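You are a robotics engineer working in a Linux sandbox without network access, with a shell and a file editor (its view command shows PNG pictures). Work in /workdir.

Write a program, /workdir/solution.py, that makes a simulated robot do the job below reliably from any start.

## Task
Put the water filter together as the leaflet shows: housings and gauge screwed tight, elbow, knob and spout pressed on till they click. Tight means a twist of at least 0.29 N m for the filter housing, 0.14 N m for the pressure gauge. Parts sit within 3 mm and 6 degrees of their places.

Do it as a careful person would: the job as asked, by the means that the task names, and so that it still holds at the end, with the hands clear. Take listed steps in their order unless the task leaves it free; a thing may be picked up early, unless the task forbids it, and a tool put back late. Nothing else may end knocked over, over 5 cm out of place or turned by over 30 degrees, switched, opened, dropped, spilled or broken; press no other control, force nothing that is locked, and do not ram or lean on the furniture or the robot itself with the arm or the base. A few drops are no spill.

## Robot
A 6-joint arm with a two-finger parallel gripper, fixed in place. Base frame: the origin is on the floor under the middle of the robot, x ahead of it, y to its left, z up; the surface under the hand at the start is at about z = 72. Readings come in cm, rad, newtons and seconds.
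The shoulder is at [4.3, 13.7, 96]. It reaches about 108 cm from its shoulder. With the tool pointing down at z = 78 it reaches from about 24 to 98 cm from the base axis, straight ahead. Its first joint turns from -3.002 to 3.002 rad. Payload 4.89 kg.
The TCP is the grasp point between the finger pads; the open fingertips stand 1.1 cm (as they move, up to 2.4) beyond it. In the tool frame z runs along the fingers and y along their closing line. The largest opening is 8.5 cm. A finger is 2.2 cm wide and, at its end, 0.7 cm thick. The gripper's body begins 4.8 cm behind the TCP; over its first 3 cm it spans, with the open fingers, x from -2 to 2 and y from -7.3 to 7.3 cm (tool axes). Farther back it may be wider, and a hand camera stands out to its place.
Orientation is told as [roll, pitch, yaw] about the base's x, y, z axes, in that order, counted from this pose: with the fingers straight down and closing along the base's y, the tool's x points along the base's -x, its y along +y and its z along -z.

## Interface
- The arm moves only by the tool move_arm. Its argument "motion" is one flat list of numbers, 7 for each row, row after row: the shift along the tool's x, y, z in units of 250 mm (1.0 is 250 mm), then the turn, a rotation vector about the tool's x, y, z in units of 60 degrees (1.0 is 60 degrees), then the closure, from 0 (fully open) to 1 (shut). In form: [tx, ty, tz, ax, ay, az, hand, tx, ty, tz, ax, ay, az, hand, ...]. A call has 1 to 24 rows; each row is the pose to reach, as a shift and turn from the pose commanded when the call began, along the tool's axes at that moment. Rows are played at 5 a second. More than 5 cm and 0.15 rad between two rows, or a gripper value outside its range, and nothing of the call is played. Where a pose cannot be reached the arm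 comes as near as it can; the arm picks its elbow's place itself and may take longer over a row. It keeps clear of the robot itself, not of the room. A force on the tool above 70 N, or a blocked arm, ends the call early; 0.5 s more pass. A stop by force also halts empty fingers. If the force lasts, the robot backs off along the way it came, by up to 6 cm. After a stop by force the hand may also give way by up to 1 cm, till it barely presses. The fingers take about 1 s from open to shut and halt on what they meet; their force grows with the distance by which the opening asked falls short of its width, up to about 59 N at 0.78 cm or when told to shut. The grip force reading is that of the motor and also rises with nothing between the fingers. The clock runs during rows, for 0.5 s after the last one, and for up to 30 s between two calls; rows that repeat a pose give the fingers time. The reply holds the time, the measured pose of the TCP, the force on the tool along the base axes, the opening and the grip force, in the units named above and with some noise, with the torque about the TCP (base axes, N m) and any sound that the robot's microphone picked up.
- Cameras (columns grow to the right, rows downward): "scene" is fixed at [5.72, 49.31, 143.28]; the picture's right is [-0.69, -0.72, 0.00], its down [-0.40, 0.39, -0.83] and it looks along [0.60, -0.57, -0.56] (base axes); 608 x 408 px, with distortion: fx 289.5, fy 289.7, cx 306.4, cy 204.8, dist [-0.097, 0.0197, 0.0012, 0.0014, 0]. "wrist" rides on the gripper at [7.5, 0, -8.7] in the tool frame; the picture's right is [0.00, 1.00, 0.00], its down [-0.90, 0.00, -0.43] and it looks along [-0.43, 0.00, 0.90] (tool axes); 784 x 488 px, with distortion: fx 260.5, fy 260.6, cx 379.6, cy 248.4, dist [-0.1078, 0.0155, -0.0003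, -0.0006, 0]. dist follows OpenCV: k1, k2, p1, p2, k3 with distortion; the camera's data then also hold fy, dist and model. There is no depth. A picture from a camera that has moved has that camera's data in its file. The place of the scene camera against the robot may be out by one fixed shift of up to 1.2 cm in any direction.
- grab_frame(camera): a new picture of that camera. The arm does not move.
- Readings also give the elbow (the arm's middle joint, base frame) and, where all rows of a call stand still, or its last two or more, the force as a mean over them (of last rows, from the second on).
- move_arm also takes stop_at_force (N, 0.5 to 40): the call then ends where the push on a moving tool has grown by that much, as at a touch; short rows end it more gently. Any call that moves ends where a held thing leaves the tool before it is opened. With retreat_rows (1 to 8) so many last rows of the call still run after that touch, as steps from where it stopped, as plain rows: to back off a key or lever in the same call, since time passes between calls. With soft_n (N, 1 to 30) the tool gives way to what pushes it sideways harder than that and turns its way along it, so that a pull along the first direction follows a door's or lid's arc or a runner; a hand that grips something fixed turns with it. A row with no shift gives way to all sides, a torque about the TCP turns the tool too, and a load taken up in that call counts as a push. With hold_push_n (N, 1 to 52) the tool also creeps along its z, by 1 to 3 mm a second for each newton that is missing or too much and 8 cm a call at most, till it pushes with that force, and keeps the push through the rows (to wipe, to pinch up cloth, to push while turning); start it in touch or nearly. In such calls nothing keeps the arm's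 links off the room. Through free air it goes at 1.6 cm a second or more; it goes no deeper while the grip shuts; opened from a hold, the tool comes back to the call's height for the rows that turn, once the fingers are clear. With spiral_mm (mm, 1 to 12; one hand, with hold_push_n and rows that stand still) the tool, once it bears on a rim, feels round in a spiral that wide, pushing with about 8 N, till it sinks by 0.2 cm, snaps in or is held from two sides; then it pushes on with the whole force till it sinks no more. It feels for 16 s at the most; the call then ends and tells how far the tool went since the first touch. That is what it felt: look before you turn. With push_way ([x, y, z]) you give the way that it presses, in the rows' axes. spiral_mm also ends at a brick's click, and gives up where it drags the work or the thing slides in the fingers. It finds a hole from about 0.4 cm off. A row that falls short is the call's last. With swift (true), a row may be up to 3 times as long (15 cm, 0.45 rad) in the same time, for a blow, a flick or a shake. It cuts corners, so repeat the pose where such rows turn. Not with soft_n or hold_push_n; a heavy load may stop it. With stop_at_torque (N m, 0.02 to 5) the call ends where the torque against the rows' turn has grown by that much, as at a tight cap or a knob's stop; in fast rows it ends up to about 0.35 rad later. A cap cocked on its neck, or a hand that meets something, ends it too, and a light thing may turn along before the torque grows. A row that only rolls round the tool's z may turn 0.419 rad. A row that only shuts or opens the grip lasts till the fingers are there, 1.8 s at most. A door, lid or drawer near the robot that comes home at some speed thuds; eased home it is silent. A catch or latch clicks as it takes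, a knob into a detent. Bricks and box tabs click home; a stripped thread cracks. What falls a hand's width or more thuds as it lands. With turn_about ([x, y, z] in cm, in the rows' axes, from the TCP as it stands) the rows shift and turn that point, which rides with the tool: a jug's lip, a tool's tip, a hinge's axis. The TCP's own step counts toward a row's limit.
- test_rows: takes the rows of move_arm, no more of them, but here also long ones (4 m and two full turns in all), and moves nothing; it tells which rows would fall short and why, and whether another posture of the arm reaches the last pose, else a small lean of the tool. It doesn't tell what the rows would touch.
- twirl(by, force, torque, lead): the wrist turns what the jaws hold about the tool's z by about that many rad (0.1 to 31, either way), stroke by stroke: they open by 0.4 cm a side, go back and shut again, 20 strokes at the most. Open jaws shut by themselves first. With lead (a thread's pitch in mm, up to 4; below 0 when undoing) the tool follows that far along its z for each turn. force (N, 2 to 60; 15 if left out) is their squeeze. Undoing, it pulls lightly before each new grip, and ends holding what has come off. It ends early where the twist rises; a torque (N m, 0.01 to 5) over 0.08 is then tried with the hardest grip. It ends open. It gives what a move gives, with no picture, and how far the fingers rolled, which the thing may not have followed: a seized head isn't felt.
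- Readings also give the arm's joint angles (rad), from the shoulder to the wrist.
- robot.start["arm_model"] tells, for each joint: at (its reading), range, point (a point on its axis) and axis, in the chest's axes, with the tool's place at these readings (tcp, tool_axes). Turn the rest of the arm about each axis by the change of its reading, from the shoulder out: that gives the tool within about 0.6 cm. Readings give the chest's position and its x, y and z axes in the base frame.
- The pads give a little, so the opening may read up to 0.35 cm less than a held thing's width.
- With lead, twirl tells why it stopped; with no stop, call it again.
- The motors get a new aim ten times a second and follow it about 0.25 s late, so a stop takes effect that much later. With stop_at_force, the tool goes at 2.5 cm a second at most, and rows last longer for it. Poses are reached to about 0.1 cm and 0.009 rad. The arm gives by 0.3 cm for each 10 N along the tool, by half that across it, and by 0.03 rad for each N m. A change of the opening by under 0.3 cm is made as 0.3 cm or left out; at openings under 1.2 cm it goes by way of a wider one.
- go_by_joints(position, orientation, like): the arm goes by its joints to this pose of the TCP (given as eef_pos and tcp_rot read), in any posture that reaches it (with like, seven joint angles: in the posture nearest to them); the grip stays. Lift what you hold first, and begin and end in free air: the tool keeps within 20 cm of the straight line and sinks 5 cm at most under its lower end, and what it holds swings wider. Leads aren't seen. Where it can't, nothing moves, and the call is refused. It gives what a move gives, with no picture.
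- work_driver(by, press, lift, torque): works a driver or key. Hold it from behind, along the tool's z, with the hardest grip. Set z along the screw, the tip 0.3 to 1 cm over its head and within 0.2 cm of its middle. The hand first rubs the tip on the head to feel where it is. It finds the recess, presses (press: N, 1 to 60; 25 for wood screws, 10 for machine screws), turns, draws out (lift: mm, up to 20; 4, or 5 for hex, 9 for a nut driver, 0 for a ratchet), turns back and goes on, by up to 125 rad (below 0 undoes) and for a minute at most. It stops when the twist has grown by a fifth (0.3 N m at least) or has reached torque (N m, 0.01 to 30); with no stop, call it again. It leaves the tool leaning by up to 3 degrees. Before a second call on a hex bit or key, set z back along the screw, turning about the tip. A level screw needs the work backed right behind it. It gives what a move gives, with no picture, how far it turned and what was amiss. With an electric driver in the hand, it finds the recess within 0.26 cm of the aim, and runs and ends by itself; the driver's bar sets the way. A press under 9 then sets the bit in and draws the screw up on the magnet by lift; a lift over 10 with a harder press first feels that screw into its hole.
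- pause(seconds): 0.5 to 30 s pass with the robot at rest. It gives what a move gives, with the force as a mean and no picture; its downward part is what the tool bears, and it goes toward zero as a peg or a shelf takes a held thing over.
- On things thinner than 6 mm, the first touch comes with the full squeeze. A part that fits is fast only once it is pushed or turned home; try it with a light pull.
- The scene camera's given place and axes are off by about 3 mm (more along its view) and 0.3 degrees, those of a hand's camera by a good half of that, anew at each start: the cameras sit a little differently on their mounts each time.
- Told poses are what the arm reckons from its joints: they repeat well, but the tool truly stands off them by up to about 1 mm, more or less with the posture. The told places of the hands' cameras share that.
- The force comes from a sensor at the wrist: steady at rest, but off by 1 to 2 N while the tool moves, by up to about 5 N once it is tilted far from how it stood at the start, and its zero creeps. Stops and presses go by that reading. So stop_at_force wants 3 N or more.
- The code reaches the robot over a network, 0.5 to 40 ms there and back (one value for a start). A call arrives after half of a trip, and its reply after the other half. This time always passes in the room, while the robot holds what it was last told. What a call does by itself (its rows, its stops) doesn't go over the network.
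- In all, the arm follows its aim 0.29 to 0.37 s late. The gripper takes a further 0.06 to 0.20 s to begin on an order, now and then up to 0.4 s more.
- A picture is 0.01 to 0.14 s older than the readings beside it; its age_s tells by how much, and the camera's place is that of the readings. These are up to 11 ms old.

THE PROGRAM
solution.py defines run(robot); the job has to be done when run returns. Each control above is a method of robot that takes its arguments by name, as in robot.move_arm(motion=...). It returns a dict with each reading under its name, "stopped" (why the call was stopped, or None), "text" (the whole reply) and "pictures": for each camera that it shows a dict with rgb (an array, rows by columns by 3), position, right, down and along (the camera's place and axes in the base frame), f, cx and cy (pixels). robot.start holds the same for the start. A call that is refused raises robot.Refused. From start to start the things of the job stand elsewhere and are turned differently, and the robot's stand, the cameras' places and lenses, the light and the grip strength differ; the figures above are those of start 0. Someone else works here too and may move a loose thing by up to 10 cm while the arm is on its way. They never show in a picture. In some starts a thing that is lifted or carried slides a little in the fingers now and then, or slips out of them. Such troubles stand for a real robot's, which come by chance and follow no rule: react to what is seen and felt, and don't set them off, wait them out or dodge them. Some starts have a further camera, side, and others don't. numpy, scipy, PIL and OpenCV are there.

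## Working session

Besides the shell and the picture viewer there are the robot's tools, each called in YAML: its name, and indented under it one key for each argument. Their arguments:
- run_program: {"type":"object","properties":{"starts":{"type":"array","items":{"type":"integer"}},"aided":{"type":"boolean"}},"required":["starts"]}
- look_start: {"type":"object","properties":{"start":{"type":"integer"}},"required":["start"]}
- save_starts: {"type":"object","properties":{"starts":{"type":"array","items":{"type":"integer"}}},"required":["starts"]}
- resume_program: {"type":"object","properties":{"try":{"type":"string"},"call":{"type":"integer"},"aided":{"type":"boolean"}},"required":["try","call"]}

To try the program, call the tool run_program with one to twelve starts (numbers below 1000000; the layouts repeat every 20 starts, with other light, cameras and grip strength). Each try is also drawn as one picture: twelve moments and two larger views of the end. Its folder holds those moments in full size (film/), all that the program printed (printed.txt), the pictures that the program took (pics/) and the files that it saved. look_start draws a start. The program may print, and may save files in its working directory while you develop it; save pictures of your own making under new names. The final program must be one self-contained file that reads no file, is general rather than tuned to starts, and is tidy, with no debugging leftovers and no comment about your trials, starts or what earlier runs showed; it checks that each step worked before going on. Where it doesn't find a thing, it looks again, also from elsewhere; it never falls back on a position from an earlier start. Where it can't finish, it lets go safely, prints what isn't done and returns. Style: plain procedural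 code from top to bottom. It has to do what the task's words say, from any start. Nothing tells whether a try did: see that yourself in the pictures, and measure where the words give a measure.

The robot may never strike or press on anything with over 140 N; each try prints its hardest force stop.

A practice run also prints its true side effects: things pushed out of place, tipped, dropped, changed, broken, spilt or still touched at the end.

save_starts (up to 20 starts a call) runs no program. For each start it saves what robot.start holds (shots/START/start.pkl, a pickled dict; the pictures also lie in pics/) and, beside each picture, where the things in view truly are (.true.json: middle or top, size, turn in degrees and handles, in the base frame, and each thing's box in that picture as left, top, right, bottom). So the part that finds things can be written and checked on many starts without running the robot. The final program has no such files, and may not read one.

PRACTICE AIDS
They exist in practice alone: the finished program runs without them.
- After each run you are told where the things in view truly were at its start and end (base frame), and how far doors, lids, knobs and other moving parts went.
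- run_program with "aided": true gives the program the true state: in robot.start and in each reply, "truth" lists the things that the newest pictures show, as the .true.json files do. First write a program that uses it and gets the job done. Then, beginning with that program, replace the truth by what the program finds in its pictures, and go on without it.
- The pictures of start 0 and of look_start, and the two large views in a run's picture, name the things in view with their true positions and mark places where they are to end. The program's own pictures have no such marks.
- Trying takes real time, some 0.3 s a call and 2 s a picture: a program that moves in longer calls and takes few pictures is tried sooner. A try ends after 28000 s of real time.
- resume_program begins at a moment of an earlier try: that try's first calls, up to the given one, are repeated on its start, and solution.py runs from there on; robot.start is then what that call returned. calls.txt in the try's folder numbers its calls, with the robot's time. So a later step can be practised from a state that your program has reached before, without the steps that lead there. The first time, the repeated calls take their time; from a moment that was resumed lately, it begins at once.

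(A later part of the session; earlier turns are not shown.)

```bash
cd /workdir; cat > lib0.py <<'EOF'
import numpy as np, cv2
from scipy.spatial.transform import Rotation as Rot
R0 = np.diag([-1., 1., -1.])
S = {}
def rot_of(rpy): return Rot.from_euler('xyz', rpy).as_matrix() @ R0
def rpy_of(R): return Rot.from_matrix(R @ R0).as_euler('xyz')
def note(r):
    S['r'] = r; S['p'] = np.array(r['eef_pos'], float); S['R'] = rot_of(r['tcp_rot']); return r
def begin(robot):
    S['robot'] = robot; note(robot.start); S['g'] = 0.0
def go(p, R=None, g=None, step=4.0, turn=0.13, **kw):
    R = S['R'] if R is None else R
    if g is not None: S['g'] = g
    for _ in range(6):
        d = S['R'].T @ (np.array(p, float) - S['p'])
        w = Rot.from_matrix(S['R'].T @ R).as_rotvec()
        n = max(1, int(np.ceil(max(np.linalg.norm(d) / step, np.linalg.norm(w) / turn))))
        rows = []
        for i in range(1, min(n, 24) + 1):
            rows += list(d * i / n / 25) + list(w * i / n / (np.pi / 3)) + [S['g']]
        r = note(S['robot'].move_arm(motion=[float(x) for x in rows], **kw))
        if n <= 24 or r['stopped']: break
    return r
def down(yaw=0., pitch=0., roll=0.): return Rot.from_euler('xyz', np.radians([roll, pitch, yaw])).as_matrix() @ R0
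def pic(cam='wrist'):
    r = S['robot'].grab_frame(camera=cam)
    return r['pictures'][cam]
EOF
cat lib0.py > solution.py; cat >> solution.py <<'EOF'
def run(robot):
    begin(robot)
    print(robot.start.keys())
    r=go([56,9,106])
    print(r['text']); print(r.keys(), r.get('pictures',{}).keys())
    r=go([72,12,102],down(0,-25))
    print(r['text']); pic()
    r=go([78,3,96],down(0,-25)); pic()
    r=go([78,21,96],down(0,-25)); pic()
    r=go([74,3,89],down(0,-25)); pic()
    r=go([74,21,89],down(0,-25)); pic()
    r=go([68,9,86],down(0,0)); pic()
    r=go([60,9,80],down(0,-25)); pic()
    r=go([60,9,95],down(0,0))
    r=go([63,-15,95],down(0,0))
    r=go([63,-15,80],down(0,0)); pic()
    r=go([63,-15,95],down(0,0))
    r=go([56,37,95],down(0,0))
    r=go([56,37,80],down(0,0)); pic()
    r=go([56,37,95],down(0,0))
    r=go([54,15,95],down(0,0))
    r=go([54,15,83],down(0,0)); pic()
    r=go([55,0,80],down(0,0)); pic()
    print(r['text'])
EOF
```

```text
(no output)
```

run_program:
  starts: [2]
  aided: true

```text
start 2: the program ran to its end; ended at 30 s after 29 calls; force stops 0; side effects: none; picture: runs/002_start2/film.png
truly, at the start (base frame, cm): filter base middle [71.8, 9.4, 75.4], turned -90.0 degrees; housing seal middle [59.0, 43.9, 73.6], turned -88.0 degrees; sediment cartridge middle [58.2, -37.4, 77.2], turned 45.0 degrees; housing seal middle [59.3, 36.8, 73.6], turned -88.0 degrees; carbon cartridge middle [74.6, -27.3, 77.8], turned -170.0 degrees; housing seal middle [59.5, 29.7, 73.6], turned -88.0 degrees; softener cartridge middle [92.5, -13.9, 77.2], turned -165.0 degrees; filter housing middle [74.7, 37.7, 75.4], turned -119.0 degrees; filter housing middle [67.3, 37.1, 79.0], turned -88.0 degrees; filter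 housing middle [54.3, 14.9, 74.8], turned 152.0 degrees; inlet elbow middle [82.7, -31.4, 72.9], turned 92.0 degrees; pressure gauge middle [55.7, -0.6, 73.7], turned -73.0 degrees; valve knob middle [70.7, -14.1, 73.7], turned -156.0 degrees; swan spout middle [62.7, -15.0, 73.4], turned -38.0 degrees; draining tray middle [63.7, -20.6, 72.9], turned -90.0 degrees; leaflet middle [89.2, 12.4, 85.3], turned -90.0 degrees
truly, at the end (base frame, cm): filter base middle [71.8, 9.4, 75.4], turned -90.0 degrees; housing seal middle [59.0, 43.9, 73.6], turned -88.0 degrees; sediment cartridge middle [58.2, -37.4, 77.2], turned 45.0 degrees; housing seal middle [59.3, 36.8, 73.6], turned -88.0 degrees; carbon cartridge middle [74.6, -27.3, 77.8], turned -170.0 degrees; housing seal middle [59.5, 29.7, 73.6], turned -88.0 degrees; softener cartridge middle [92.5, -13.9, 77.2], turned -165.0 degrees; filter housing middle [74.7, 37.7, 75.4], turned -119.0 degrees; filter housing middle [67.3, 37.1, 79.0], turned -88.0 degrees; filter housing middle [54.3, 14.9, 74.8], turned 152.0 degrees; inlet elbow middle [82.7, -31.4, 72.9], turned 92.0 degrees; pressure gauge middle [55.7, -0.6, 73.7], turned -73.0 degrees; valve knob middle [70.7, -14.1, 73.7], turned -156.0 degrees; swan spout middle [62.7, -15.0, 73.4], turned -38.0 degrees; draining tray middle [63.7, -20.6, 72.9], turned -90.0 degrees; leaflet middle [89.2, 12.4, 85.3], turned -90.0 degrees
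dict_keys(['stopped', 'text', 'time', 'eef_pos', 'tcp_rot', 'contact_force', 'moment', 'gripper_width', 'finger_force', 'joint angles', 'elbow', 'chest position', 'chest axes', 'truth', 'pictures', 'arm_model'])
time: 1.5
eef_pos: [55.99, 9.03, 106.0]
tcp_rot: [-0.004, -0.002, 0.0]
contact_force: [-1.0, 0.5, -0.1]
moment: [-0.07, -0.16, 0.0]
gripper_width: 8.51
finger_force: 0.1
joint angles: [-0.087, 0.016, 0.0, 1.768, 1.785, 1.574, -0.087]
elbow: [6.71, 0.58, 138.52]
joints allow a turn about the tool's z of: [3.142, -2.967]
chest position: [-0.0, -0.0, 96.0]
chest axes: [[1.0, 0.0001, 0.0], [-0.0001, 1.0, 0.0], [0.0, 0.0, 1.0]]
dict_keys(['stopped', 'text', 'time', 'eef_pos', 'tcp_rot', 'contact_force', 'moment', 'gripper_width', 'finger_force', 'joint angles', 'elbow', "joints allow a turn about the tool's z of", 'chest position', 'chest axes', 'truth', 'pictures']) dict_keys([])
time: 3.1
eef_pos: [72.0, 12.02, 102.01]
tcp_rot: [0.007, -0.43, -0.003]
contact_force: [-0.8, -0.7, -1.3]
moment: [0.06, -0.24, 0.03]
gripper_width: 8.51
finger_force: 0.0
joint angles: [-0.026, 0.267, 0.0, 1.756, 2.454, 1.555, -0.021]
elbow: [17.19, 0.4, 137.01]
joints allow a turn about the tool's z of: [2.967, -2.967]
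chest position: [-0.0, -0.0, 96.0]
chest axes: [[1.0, 0.0, 0.0], [0.0, 1.0, 0.0], [0.0, 0.0, 1.0]]
time: 30.4
eef_pos: [54.94, 0.01, 79.94]
tcp_rot: [0.0, -0.005, 0.0]
contact_force: [-0.1, 0.7, 0.2]
moment: [-0.12, 0.0, 0.02]
gripper_width: 8.51
finger_force: 0.1
joint angles: [-0.278, 0.342, 0.0, 2.182, 2.527, 1.569, -0.278]
elbow: [19.9, -3.19, 136.0]
joints allow a turn about the tool's z of: [3.316, -2.793]
chest position: [-0.0, -0.01, 96.0]
chest axes: [[1.0, -0.0001, 0.0], [0.0001, 1.0, 0.0], [0.0, 0.0, 1.0]]
```

```bash
cd /workdir; ls runs/002_start2 runs/002_start2/pics; cat runs/002_start2/calls.txt | head -8 | cut -c1-200; python3 -c "
import cv2,glob,numpy as np
fs=sorted(glob.glob('runs/002_start2/pics/*wrist.png'))[1:]
im=cv2.imread(fs[0]); cv2.imwrite('v/a.png',cv2.resize(im[::-1,::-1],None,fx=2,fy=2,interpolation=cv2.INTER_CUBIC))
"
```

```text
runs/002_start2:
calls.txt
film
film.png
pics
printed.txt
solution.py

runs/002_start2/pics:
000_scene.json
000_scene.png
000_wrist.json
000_wrist.png
003_wrist.json
003_wrist.png
005_wrist.json
005_wrist.png
008_wrist.json
008_wrist.png
010_wrist.json
010_wrist.png
012_wrist.json
012_wrist.png
014_wrist.json
014_wrist.png
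017_wrist.json
017_wrist.png
022_wrist.json
022_wrist.png
027_wrist.json
027_wrist.png
031_wrist.json
031_wrist.png
034_wrist.json
034_wrist.png
1 1.5 s move_arm
2 3.1 s move_arm
3 3.1 s grab_frame
4 4.6 s move_arm
5 4.6 s grab_frame
6 6.3 s move_arm
7 6.3 s grab_frame
8 8.0 s move_arm
```

View /workdir/v/a.png

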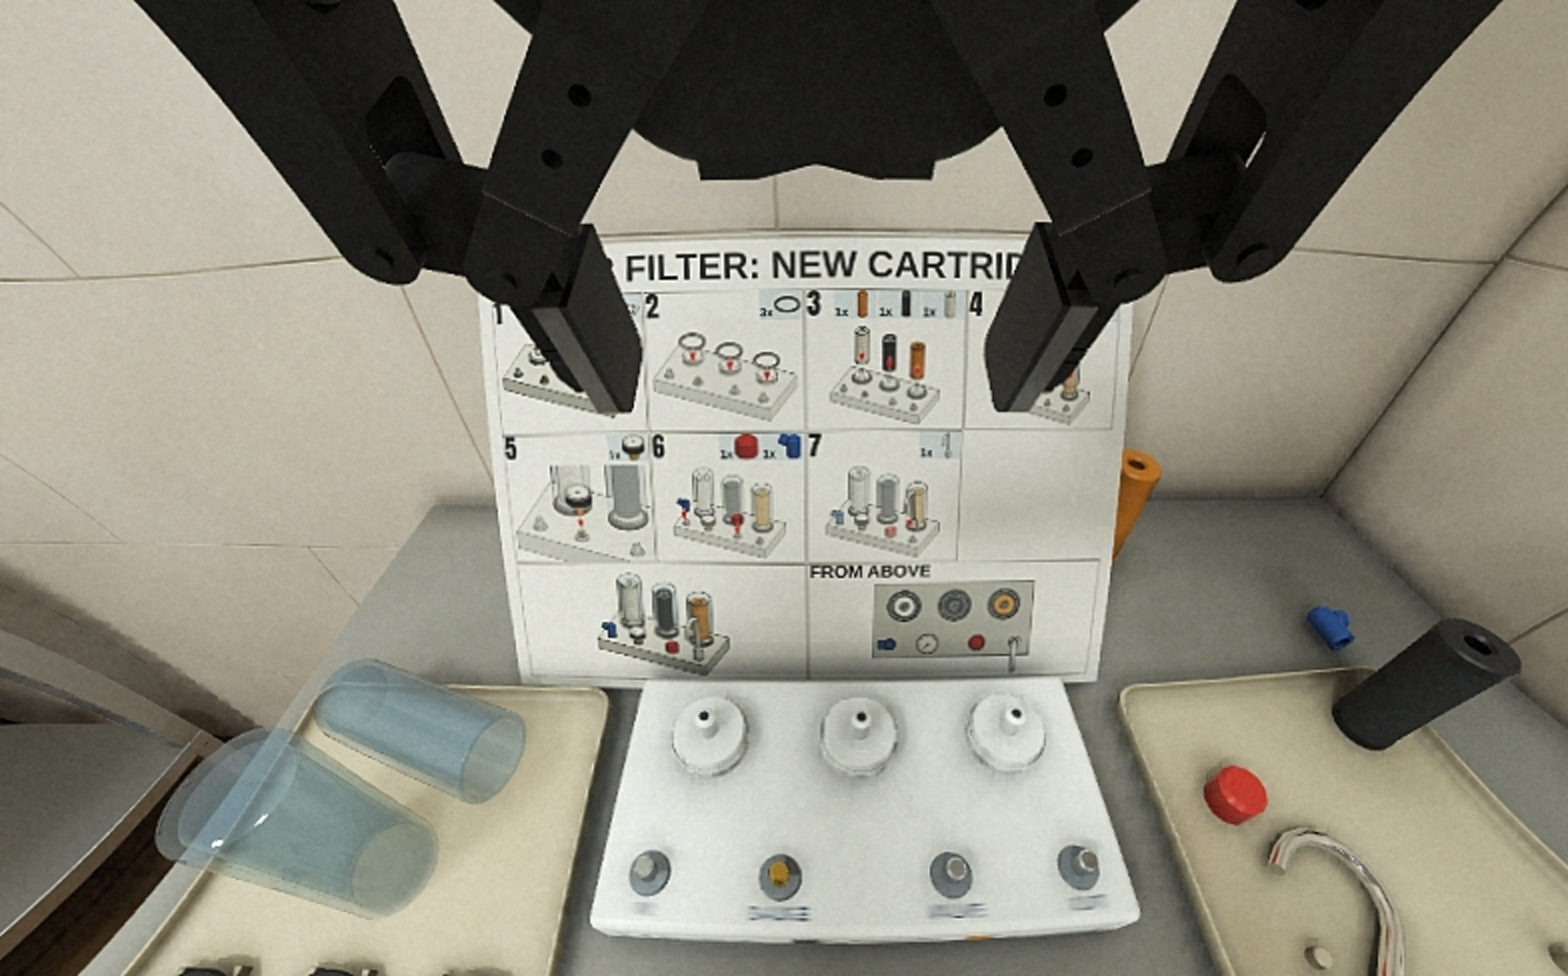

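```bash
cd /workdir; python3 -c "
import cv2,glob,numpy as np
fs=sorted(glob.glob('runs/002_start2/pics/*wrist.png'))[1:]
ims=[cv2.imread(f)[::-1,::-1] for f in fs]
c=[cv2.resize(im[90:420,200:600],None,fx=2,fy=2,interpolation=cv2.INTER_CUBIC) for im in ims[1:5]]
cv2.imwrite('v/a.png',np.vstack([np.hstack([c[1],c[0]]),np.hstack([c[3],c[2]])]))
cv2.imwrite('v/b.png',np.vstack([np.hstack(ims[5:7]),np.hstack(ims[7:9]),np.hstack(ims[9:11])]))
"
```

```text
(no output)
```

View /workdir/v/a.png

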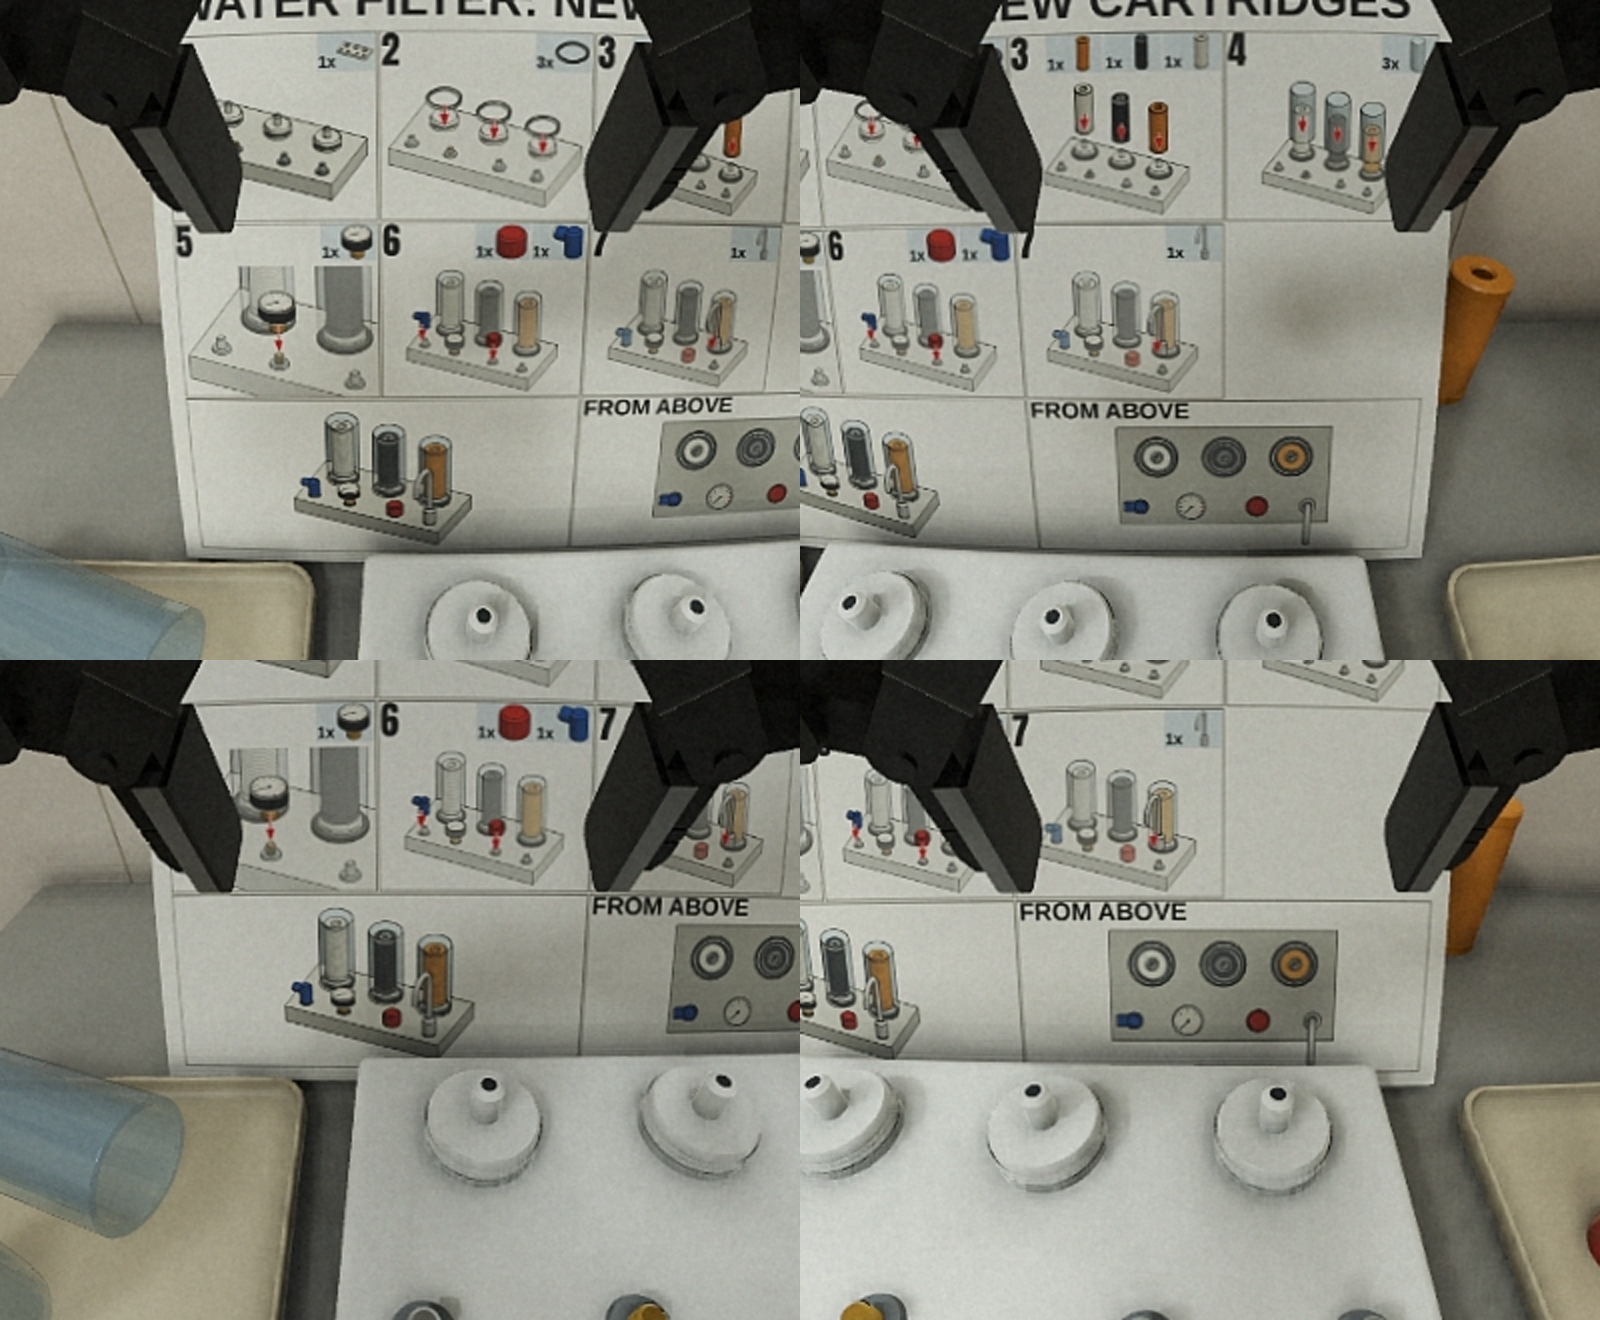

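View /workdir/v/b.png

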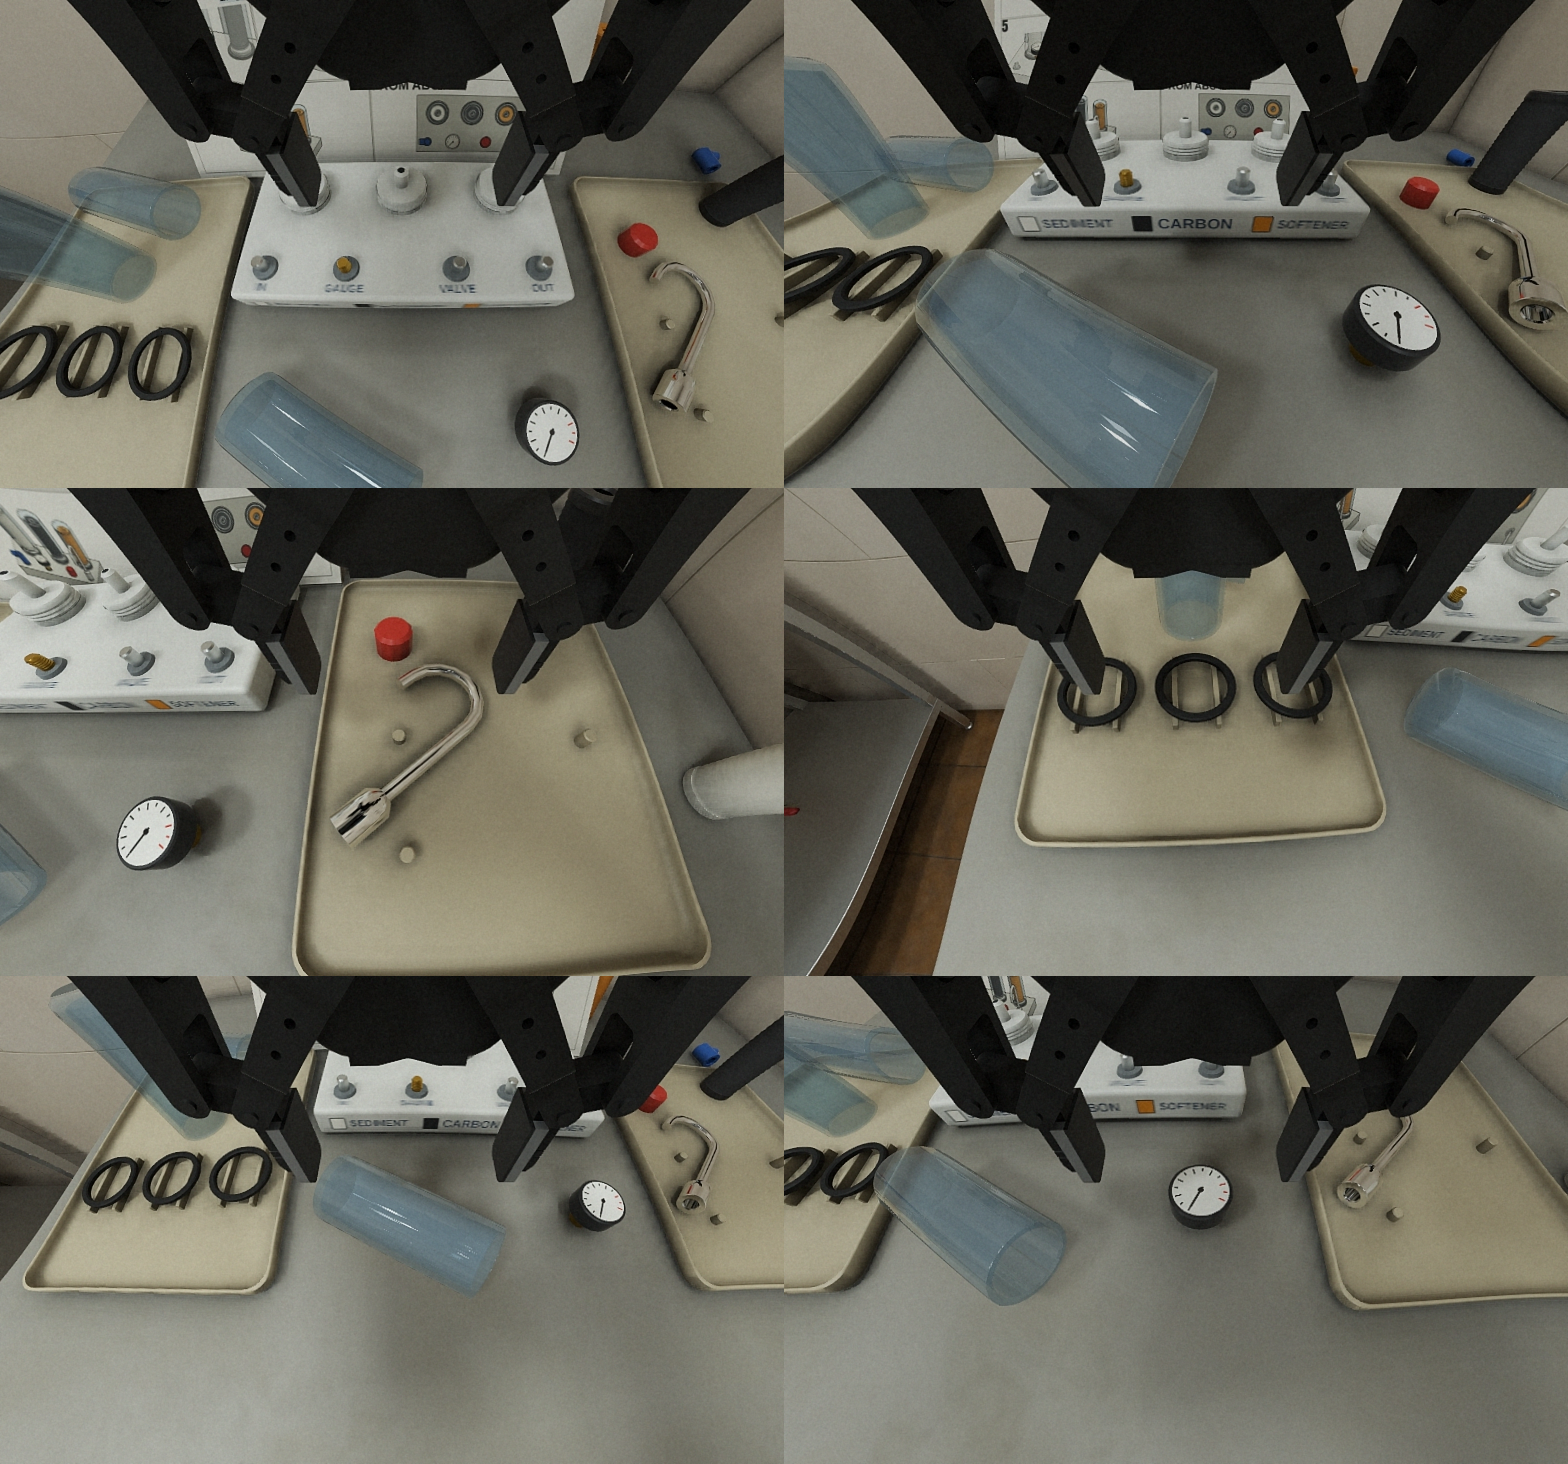

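View /workdir/runs/002_start2/film.png

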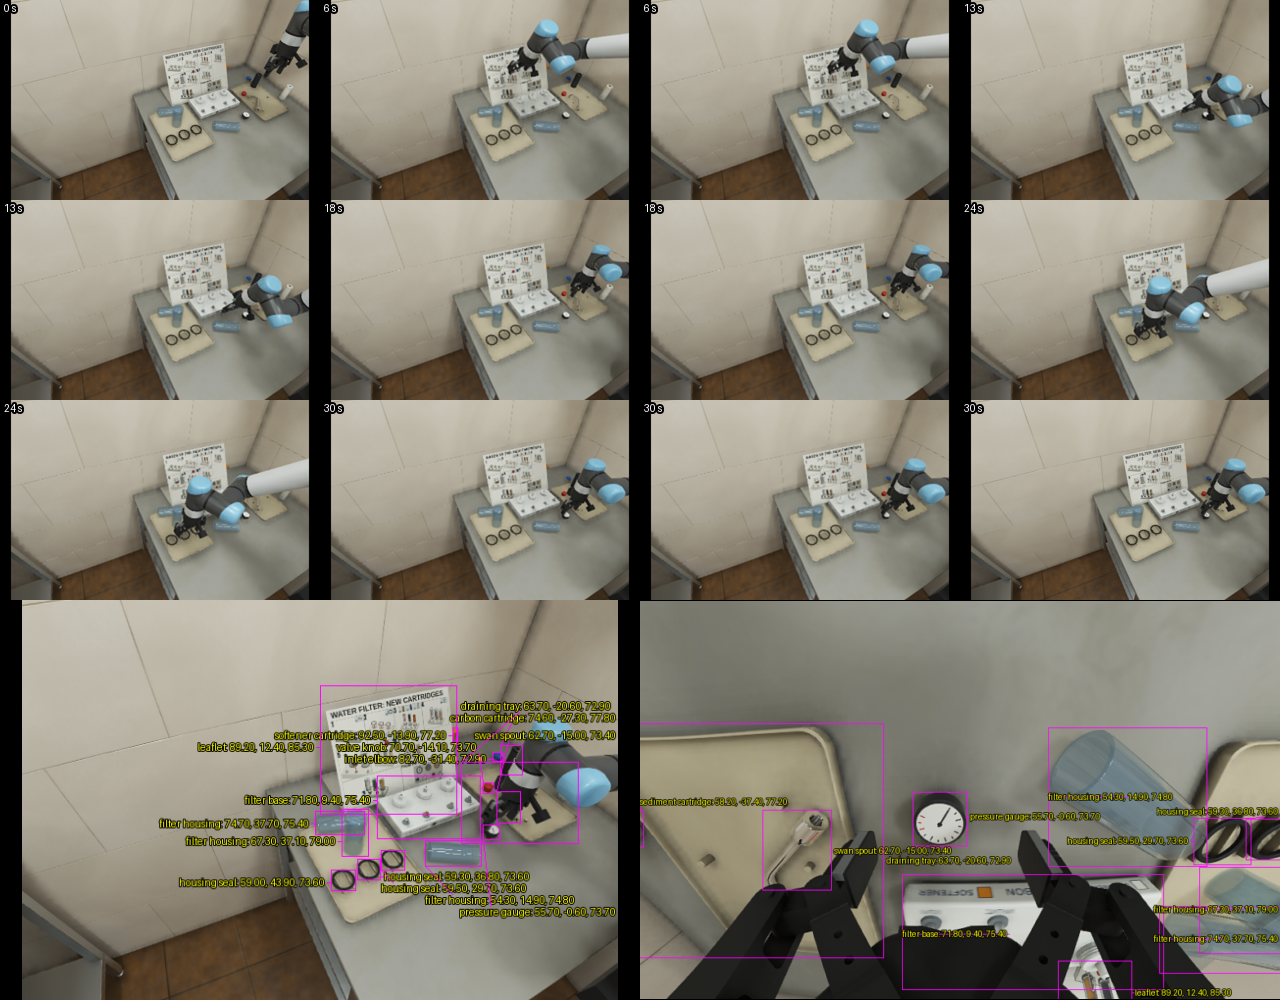

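```bash
cd /workdir; ls runs/002_start2/film; python3 -c "
import cv2
print(cv2.imread('runs/002_start2/film.png').shape)
import pickle
for s in range(20):
    d=pickle.load(open(f'shots/{s}/start.pkl','rb'))
    print(s,[(c,p['rgb'].shape[:2],p['f'],np.round(p['position'],0).tolist() if 0 else list(map(float,p['position']))) for c,p in d['pictures'].items() if c!='wrist'],d['pictures']['wrist']['f'],d['pictures']['wrist']['rgb'].shape[:2], d['arm_model']['point'][1], d['arm_model']['at'][4:])
"
```

```text
00_0s.png
01_6s.png
02_6s.png
03_13s.png
04_13s.png
05_18s.png
06_18s.png
07_24s.png
08_24s.png
09_30s.png
10_30s.png
11_30s.png
(1000, 1280, 3)
0 [('scene', (408, 608), 289.5, [5.72, 49.31, 143.28])] 260.5 (488, 784) [4.29, 13.69, 0.0] [1.76034, 1.5708, 0.12462]
1 [('scene', (408, 608), 291.4, [40.46, 49.28, 127.11])] 260.5 (488, 784) [-1.9, 11.32, 0.0] [2.00469, 1.57132, 0.61034]
2 [('scene', (408, 608), 325.1, [22.78, 64.66, 143.1])] 260.5 (488, 784) [11.03, 12.85, 0.0] [1.90346, 1.57062, -0.3735]
3 [('scene', (408, 608), 285.9, [22.88, 49.45, 128.52])] 260.5 (488, 784) [8.02, 13.65, 0.0] [1.77919, 1.56957, -0.14713]
4 [('scene', (408, 608), 348.3, [22.85, 64.42, 127.33])] 260.5 (488, 784) [13.54, 11.56, 0.0] [1.89211, 1.57115, -0.57805]
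5 [('scene', (408, 608), 267.9, [23.05, 64.8, 127.41])] 260.5 (488, 784) [6.57, 13.79, 0.0] [1.90363, 1.57115, -0.04171]
6 [('scene', (408, 608), 323.6, [40.48, 64.27, 144.3])] 260.5 (488, 784) [18.87, 4.99, 0.0] [1.98968, 1.57254, -1.20306]
7 [('scene', (408, 608), 331.8, [40.32, 64.1, 127.23]), ('side', (312, 560), 428.6, [-263.26, 334.75, 155.98])] 260.5 (488, 784) [10.01, 13.21, 0.0] [1.82317, 1.57097, -0.29479]
8 [('scene', (408, 608), 287.4, [40.2, 64.17, 127.11])] 260.5 (488, 784) [6.67, 13.78, 0.0] [1.84778, 1.57132, -0.04817]
9 [('scene', (408, 608), 248.9, [39.87, 49.36, 142.95])] 260.5 (488, 784) [15.76, 9.75, 0.0] [1.85808, 1.5708, -0.78592]
10 [('scene', (408, 608), 287.4, [5.95, 49.88, 144.4])] 260.5 (488, 784) [8.43, 13.58, 0.0] [1.75563, 1.57149, -0.17628]
11 [('scene', (408, 608), 292.0, [40.35, 64.23, 143.1])] 260.5 (488, 784) [17.4, 7.77, 0.0] [1.87501, 1.57097, -0.9725]
12 [('scene', (408, 608), 336.8, [5.49, 49.34, 128.2])] 260.5 (488, 784) [3.78, 13.62, 0.0] [2.00521, 1.57219, 0.16232]
13 [('scene', (408, 608), 287.0, [40.44, 64.05, 127.36]), ('side', (312, 560), 428.6, [-259.79, 326.88, 212.73])] 260.5 (488, 784) [8.21, 13.62, 0.0] [1.87082, 1.57132, -0.16179]
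14 [('scene', (408, 608), 349.7, [5.55, 64.07, 127.42])] 260.5 (488, 784) [17.19, 8.08, 0.0] [1.74673, 1.57062, -0.94527]
15 [('scene', (408, 608), 338.1, [40.06, 64.11, 128.33])] 260.5 (488, 784) [11.42, 12.69, 0.0] [1.9998, 1.5701, -0.40509]
16 [('scene', (408, 608), 272.6, [22.67, 49.47, 143.11])] 260.5 (488, 784) [16.08, 9.42, 0.0] [1.74795, 1.57254, -0.8217]
17 [('scene', (408, 608), 316.6, [40.77, 64.46, 127.21])] 260.5 (488, 784) [5.47, 13.79, 0.0] [1.74254, 1.57167, 0.03927]
18 [('scene', (408, 608), 281.8, [5.18, 49.02, 143.3])] 260.5 (488, 784) [12.08, 12.39, 0.0] [1.9525, 1.57184, -0.45588]
19 [('scene', (408, 608), 305.5, [5.8, 64.49, 127.22])] 260.5 (488, 784) [1.76, 13.13, 0.0] [1.89839, 1.57167, 0.31294]
```

```bash
cd /workdir; cat lib0.py > solution.py; cat >> solution.py <<'EOF'
def run(robot):
    begin(robot)
    go([56,9,106])
    def camat(c, R):
        return go(np.array(c,float) - R@np.array([7.5,0,-8.7]), R)
    camat([66,9.4,102],down(0,15)); pic()
    camat([68,9.4,96],down(0,0)); pic()
    camat([72,9.4,96],down(90,0)); pic()
    camat([72,9.4,96],down(0,0))
    camat([72,9.4,96],down(-90,0)); pic()
    camat([58,9.4,96],down(0,0))
    camat([58,4,86],down(0,-25)); pic()
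    camat([58,14,88],down(0,-25)); pic()
    camat([58,-2,84],down(0,-35)); pic()
    camat([58,-2,100],down(0,0))
    camat([77,-31,105],down(0,0))
    camat([82,-31,105],down(90,0))
    camat([84,-33,90],down(90,0)); pic()
    camat([84,-33,105],down(90,0))
    camat([62,-15,105],down(0,0))
    camat([62,-15,88],down(0,20)); pic()
    camat([68,-14,86],down(0,0)); pic()
    camat([62,-15,105],down(0,0))
    camat([44,-2,95],down(0,0))
    camat([44,-8,82],down(0,-35)); pic()
    camat([44,-2,105],down(0,0))
    camat([54,15,105],down(0,0))
    camat([54,15,92],down(0,20)); pic()
    camat([56,37,100],down(0,20))
    camat([58,37,87],down(0,20)); pic()
EOF
cat > cam.py <<'EOF'
import json, cv2, numpy as np
def load(f):
    d=json.load(open(f.replace('.png','.json')))
    for k in('position','right','down','along','dist'): d[k]=np.array(d[k],float)
    d['rgb']=cv2.imread(f)[:,:,::-1].copy(); return d
def proj(c,P):
    Q=(np.atleast_2d(P)-c['position'])@np.array([c['right'],c['down'],c['along']]).T
    x,y=Q[:,0]/Q[:,2],Q[:,1]/Q[:,2]; k1,k2,p1,p2,k3=c['dist']; r=x*x+y*y; s=1+k1*r+k2*r*r+k3*r**3
    return np.stack([c['f']*(x*s+2*p1*x*y+p2*(r+2*x*x))+c['cx'],c['fy']*(y*s+p1*(r+2*y*y)+2*p2*x*y)+c['cy']],1)
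def ray(c,uv):
    K=np.array([[c['f'],0,c['cx']],[0,c['fy'],c['cy']],[0,0,1]])
    n=cv2.undistortPointsIter(np.array(uv,float).reshape(-1,1,2),K,c['dist'],None,None,(3,50,1e-9)).reshape(-1,2)
    return np.c_[n,np.ones(len(n))]@np.array([c['right'],c['down'],c['along']])
def onz(c,uv,z):
    d=ray(c,uv); return c['position']+d*((z-c['position'][2])/d[:,2])[:,None]
def ortho(c,o,a,b,w,h,s):
    # plane view centred on o, picture right=a, up=b, s px per cm
    U,V=np.meshgrid((np.arange(int(w*s))-w*s/2+.5)/s,-(np.arange(int(h*s))-h*s/2+.5)/s)
    P=np.array(o)+U.reshape(-1,1)*np.array(a)+V.reshape(-1,1)*np.array(b)
    m=proj(c,P).astype(np.float32).reshape(U.shape+(2,))
    return cv2.remap(c['rgb'],m,None,cv2.INTER_CUBIC)
def grid(im,s,step=1):
    im=im.copy(); h,w=im.shape[:2]
    for i in np.arange(-40,40,step):
        for j in np.arange(-40,40,step):
            cv2.circle(im,(int(w/2+i*s),int(h/2+j*s)),2 if (i==0 or j==0) else 1,(0,255,0) if (i%5==0 and j%5==0) else (255,0,0),-1)
    return im
def save(f,im): cv2.imwrite(f,np.ascontiguousarray(im[:,:,::-1]))
EOF
```

```text
(no output)
```

run_program:
  starts: [2]

```text
start 2: the program ran to its end; ended at 53 s after 39 calls; force stops 1, the hardest at 85 N; side effects: filter housing1 is still touched; picture: runs/003_start2/film.png
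truly, at the start (base frame, cm): filter base middle [71.8, 9.4, 75.4], turned -90.0 degrees; housing seal middle [59.0, 43.9, 73.6], turned -88.0 degrees; sediment cartridge middle [58.2, -37.4, 77.2], turned 45.0 degrees; housing seal middle [59.3, 36.8, 73.6], turned -88.0 degrees; carbon cartridge middle [74.6, -27.3, 77.8], turned -170.0 degrees; housing seal middle [59.5, 29.7, 73.6], turned -88.0 degrees; softener cartridge middle [92.5, -13.9, 77.2], turned -165.0 degrees; filter housing middle [74.7, 37.7, 75.4], turned -119.0 degrees; filter housing middle [67.3, 37.1, 79.0], turned -88.0 degrees; filter housing middle [54.3, 14.9, 74.8], turned 152.0 degrees; inlet elbow middle [82.7, -31.4, 72.9], turned 92.0 degrees; pressure gauge middle [55.7, -0.6, 73.7], turned -73.0 degrees; valve knob middle [70.7, -14.1, 73.7], turned -156.0 degrees; swan spout middle [62.7, -15.0, 73.4], turned -38.0 degrees; draining tray middle [63.7, -20.6, 72.9], turned -90.0 degrees; leaflet middle [89.2, 12.4, 85.3], turned -90.0 degrees
truly, at the end (base frame, cm): filter base middle [71.8, 9.4, 75.4], turned -90.0 degrees; housing seal middle [59.0, 43.9, 73.6], turned -88.0 degrees; sediment cartridge middle [58.2, -37.4, 77.2], turned 45.0 degrees; housing seal middle [59.3, 36.8, 73.6], turned -88.0 degrees; carbon cartridge middle [74.6, -27.3, 77.8], turned -170.0 degrees; housing seal middle [59.5, 29.7, 73.6], turned -88.0 degrees; filter housing middle [74.7, 37.7, 75.4], turned 160.0 degrees; filter housing middle [67.3, 37.1, 79.0], turned -88.0 degrees; filter housing middle [54.3, 14.9, 74.8], turned 152.0 degrees; inlet elbow middle [82.7, -31.4, 72.9], turned 92.0 degrees; pressure gauge middle [55.7, -0.6, 73.7], turned -73.0 degrees; valve knob middle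 [70.7, -14.1, 73.7], turned -156.0 degrees; swan spout middle [62.7, -15.0, 73.4], turned -38.0 degrees; draining tray middle [63.8, 37.0, 72.7], turned -88.0 degrees; leaflet middle [89.2, 12.4, 85.3], turned -90.0 degrees
```

```bash
cd /workdir; python3 -c "
from cam import *
import glob
fs=sorted(glob.glob('runs/003_start2/pics/*wrist.png'))[1:]
print(len(fs))
cs=[load(f) for f in fs]
o=[grid(ortho(cs[i],[71.8,9.4,z],[0,-1,0],[1,0,0],32,17,24),24) for i,z in [(0,75.5),(1,75.5),(2,75.5),(3,75.5)]]
save('v/a.png',np.vstack([np.hstack(o[:2]),np.hstack(o[2:])]))
o=[cv2.resize(cs[i]['rgb'][::-1,::-1][120:360,200:590],None,fx=2,fy=2,interpolation=cv2.INTER_CUBIC) for i in range(4,10)]
save('v/b.png',np.vstack([np.hstack(o[:2]),np.hstack(o[2:4]),np.hstack(o[4:])]))
"
```

```text
13
```

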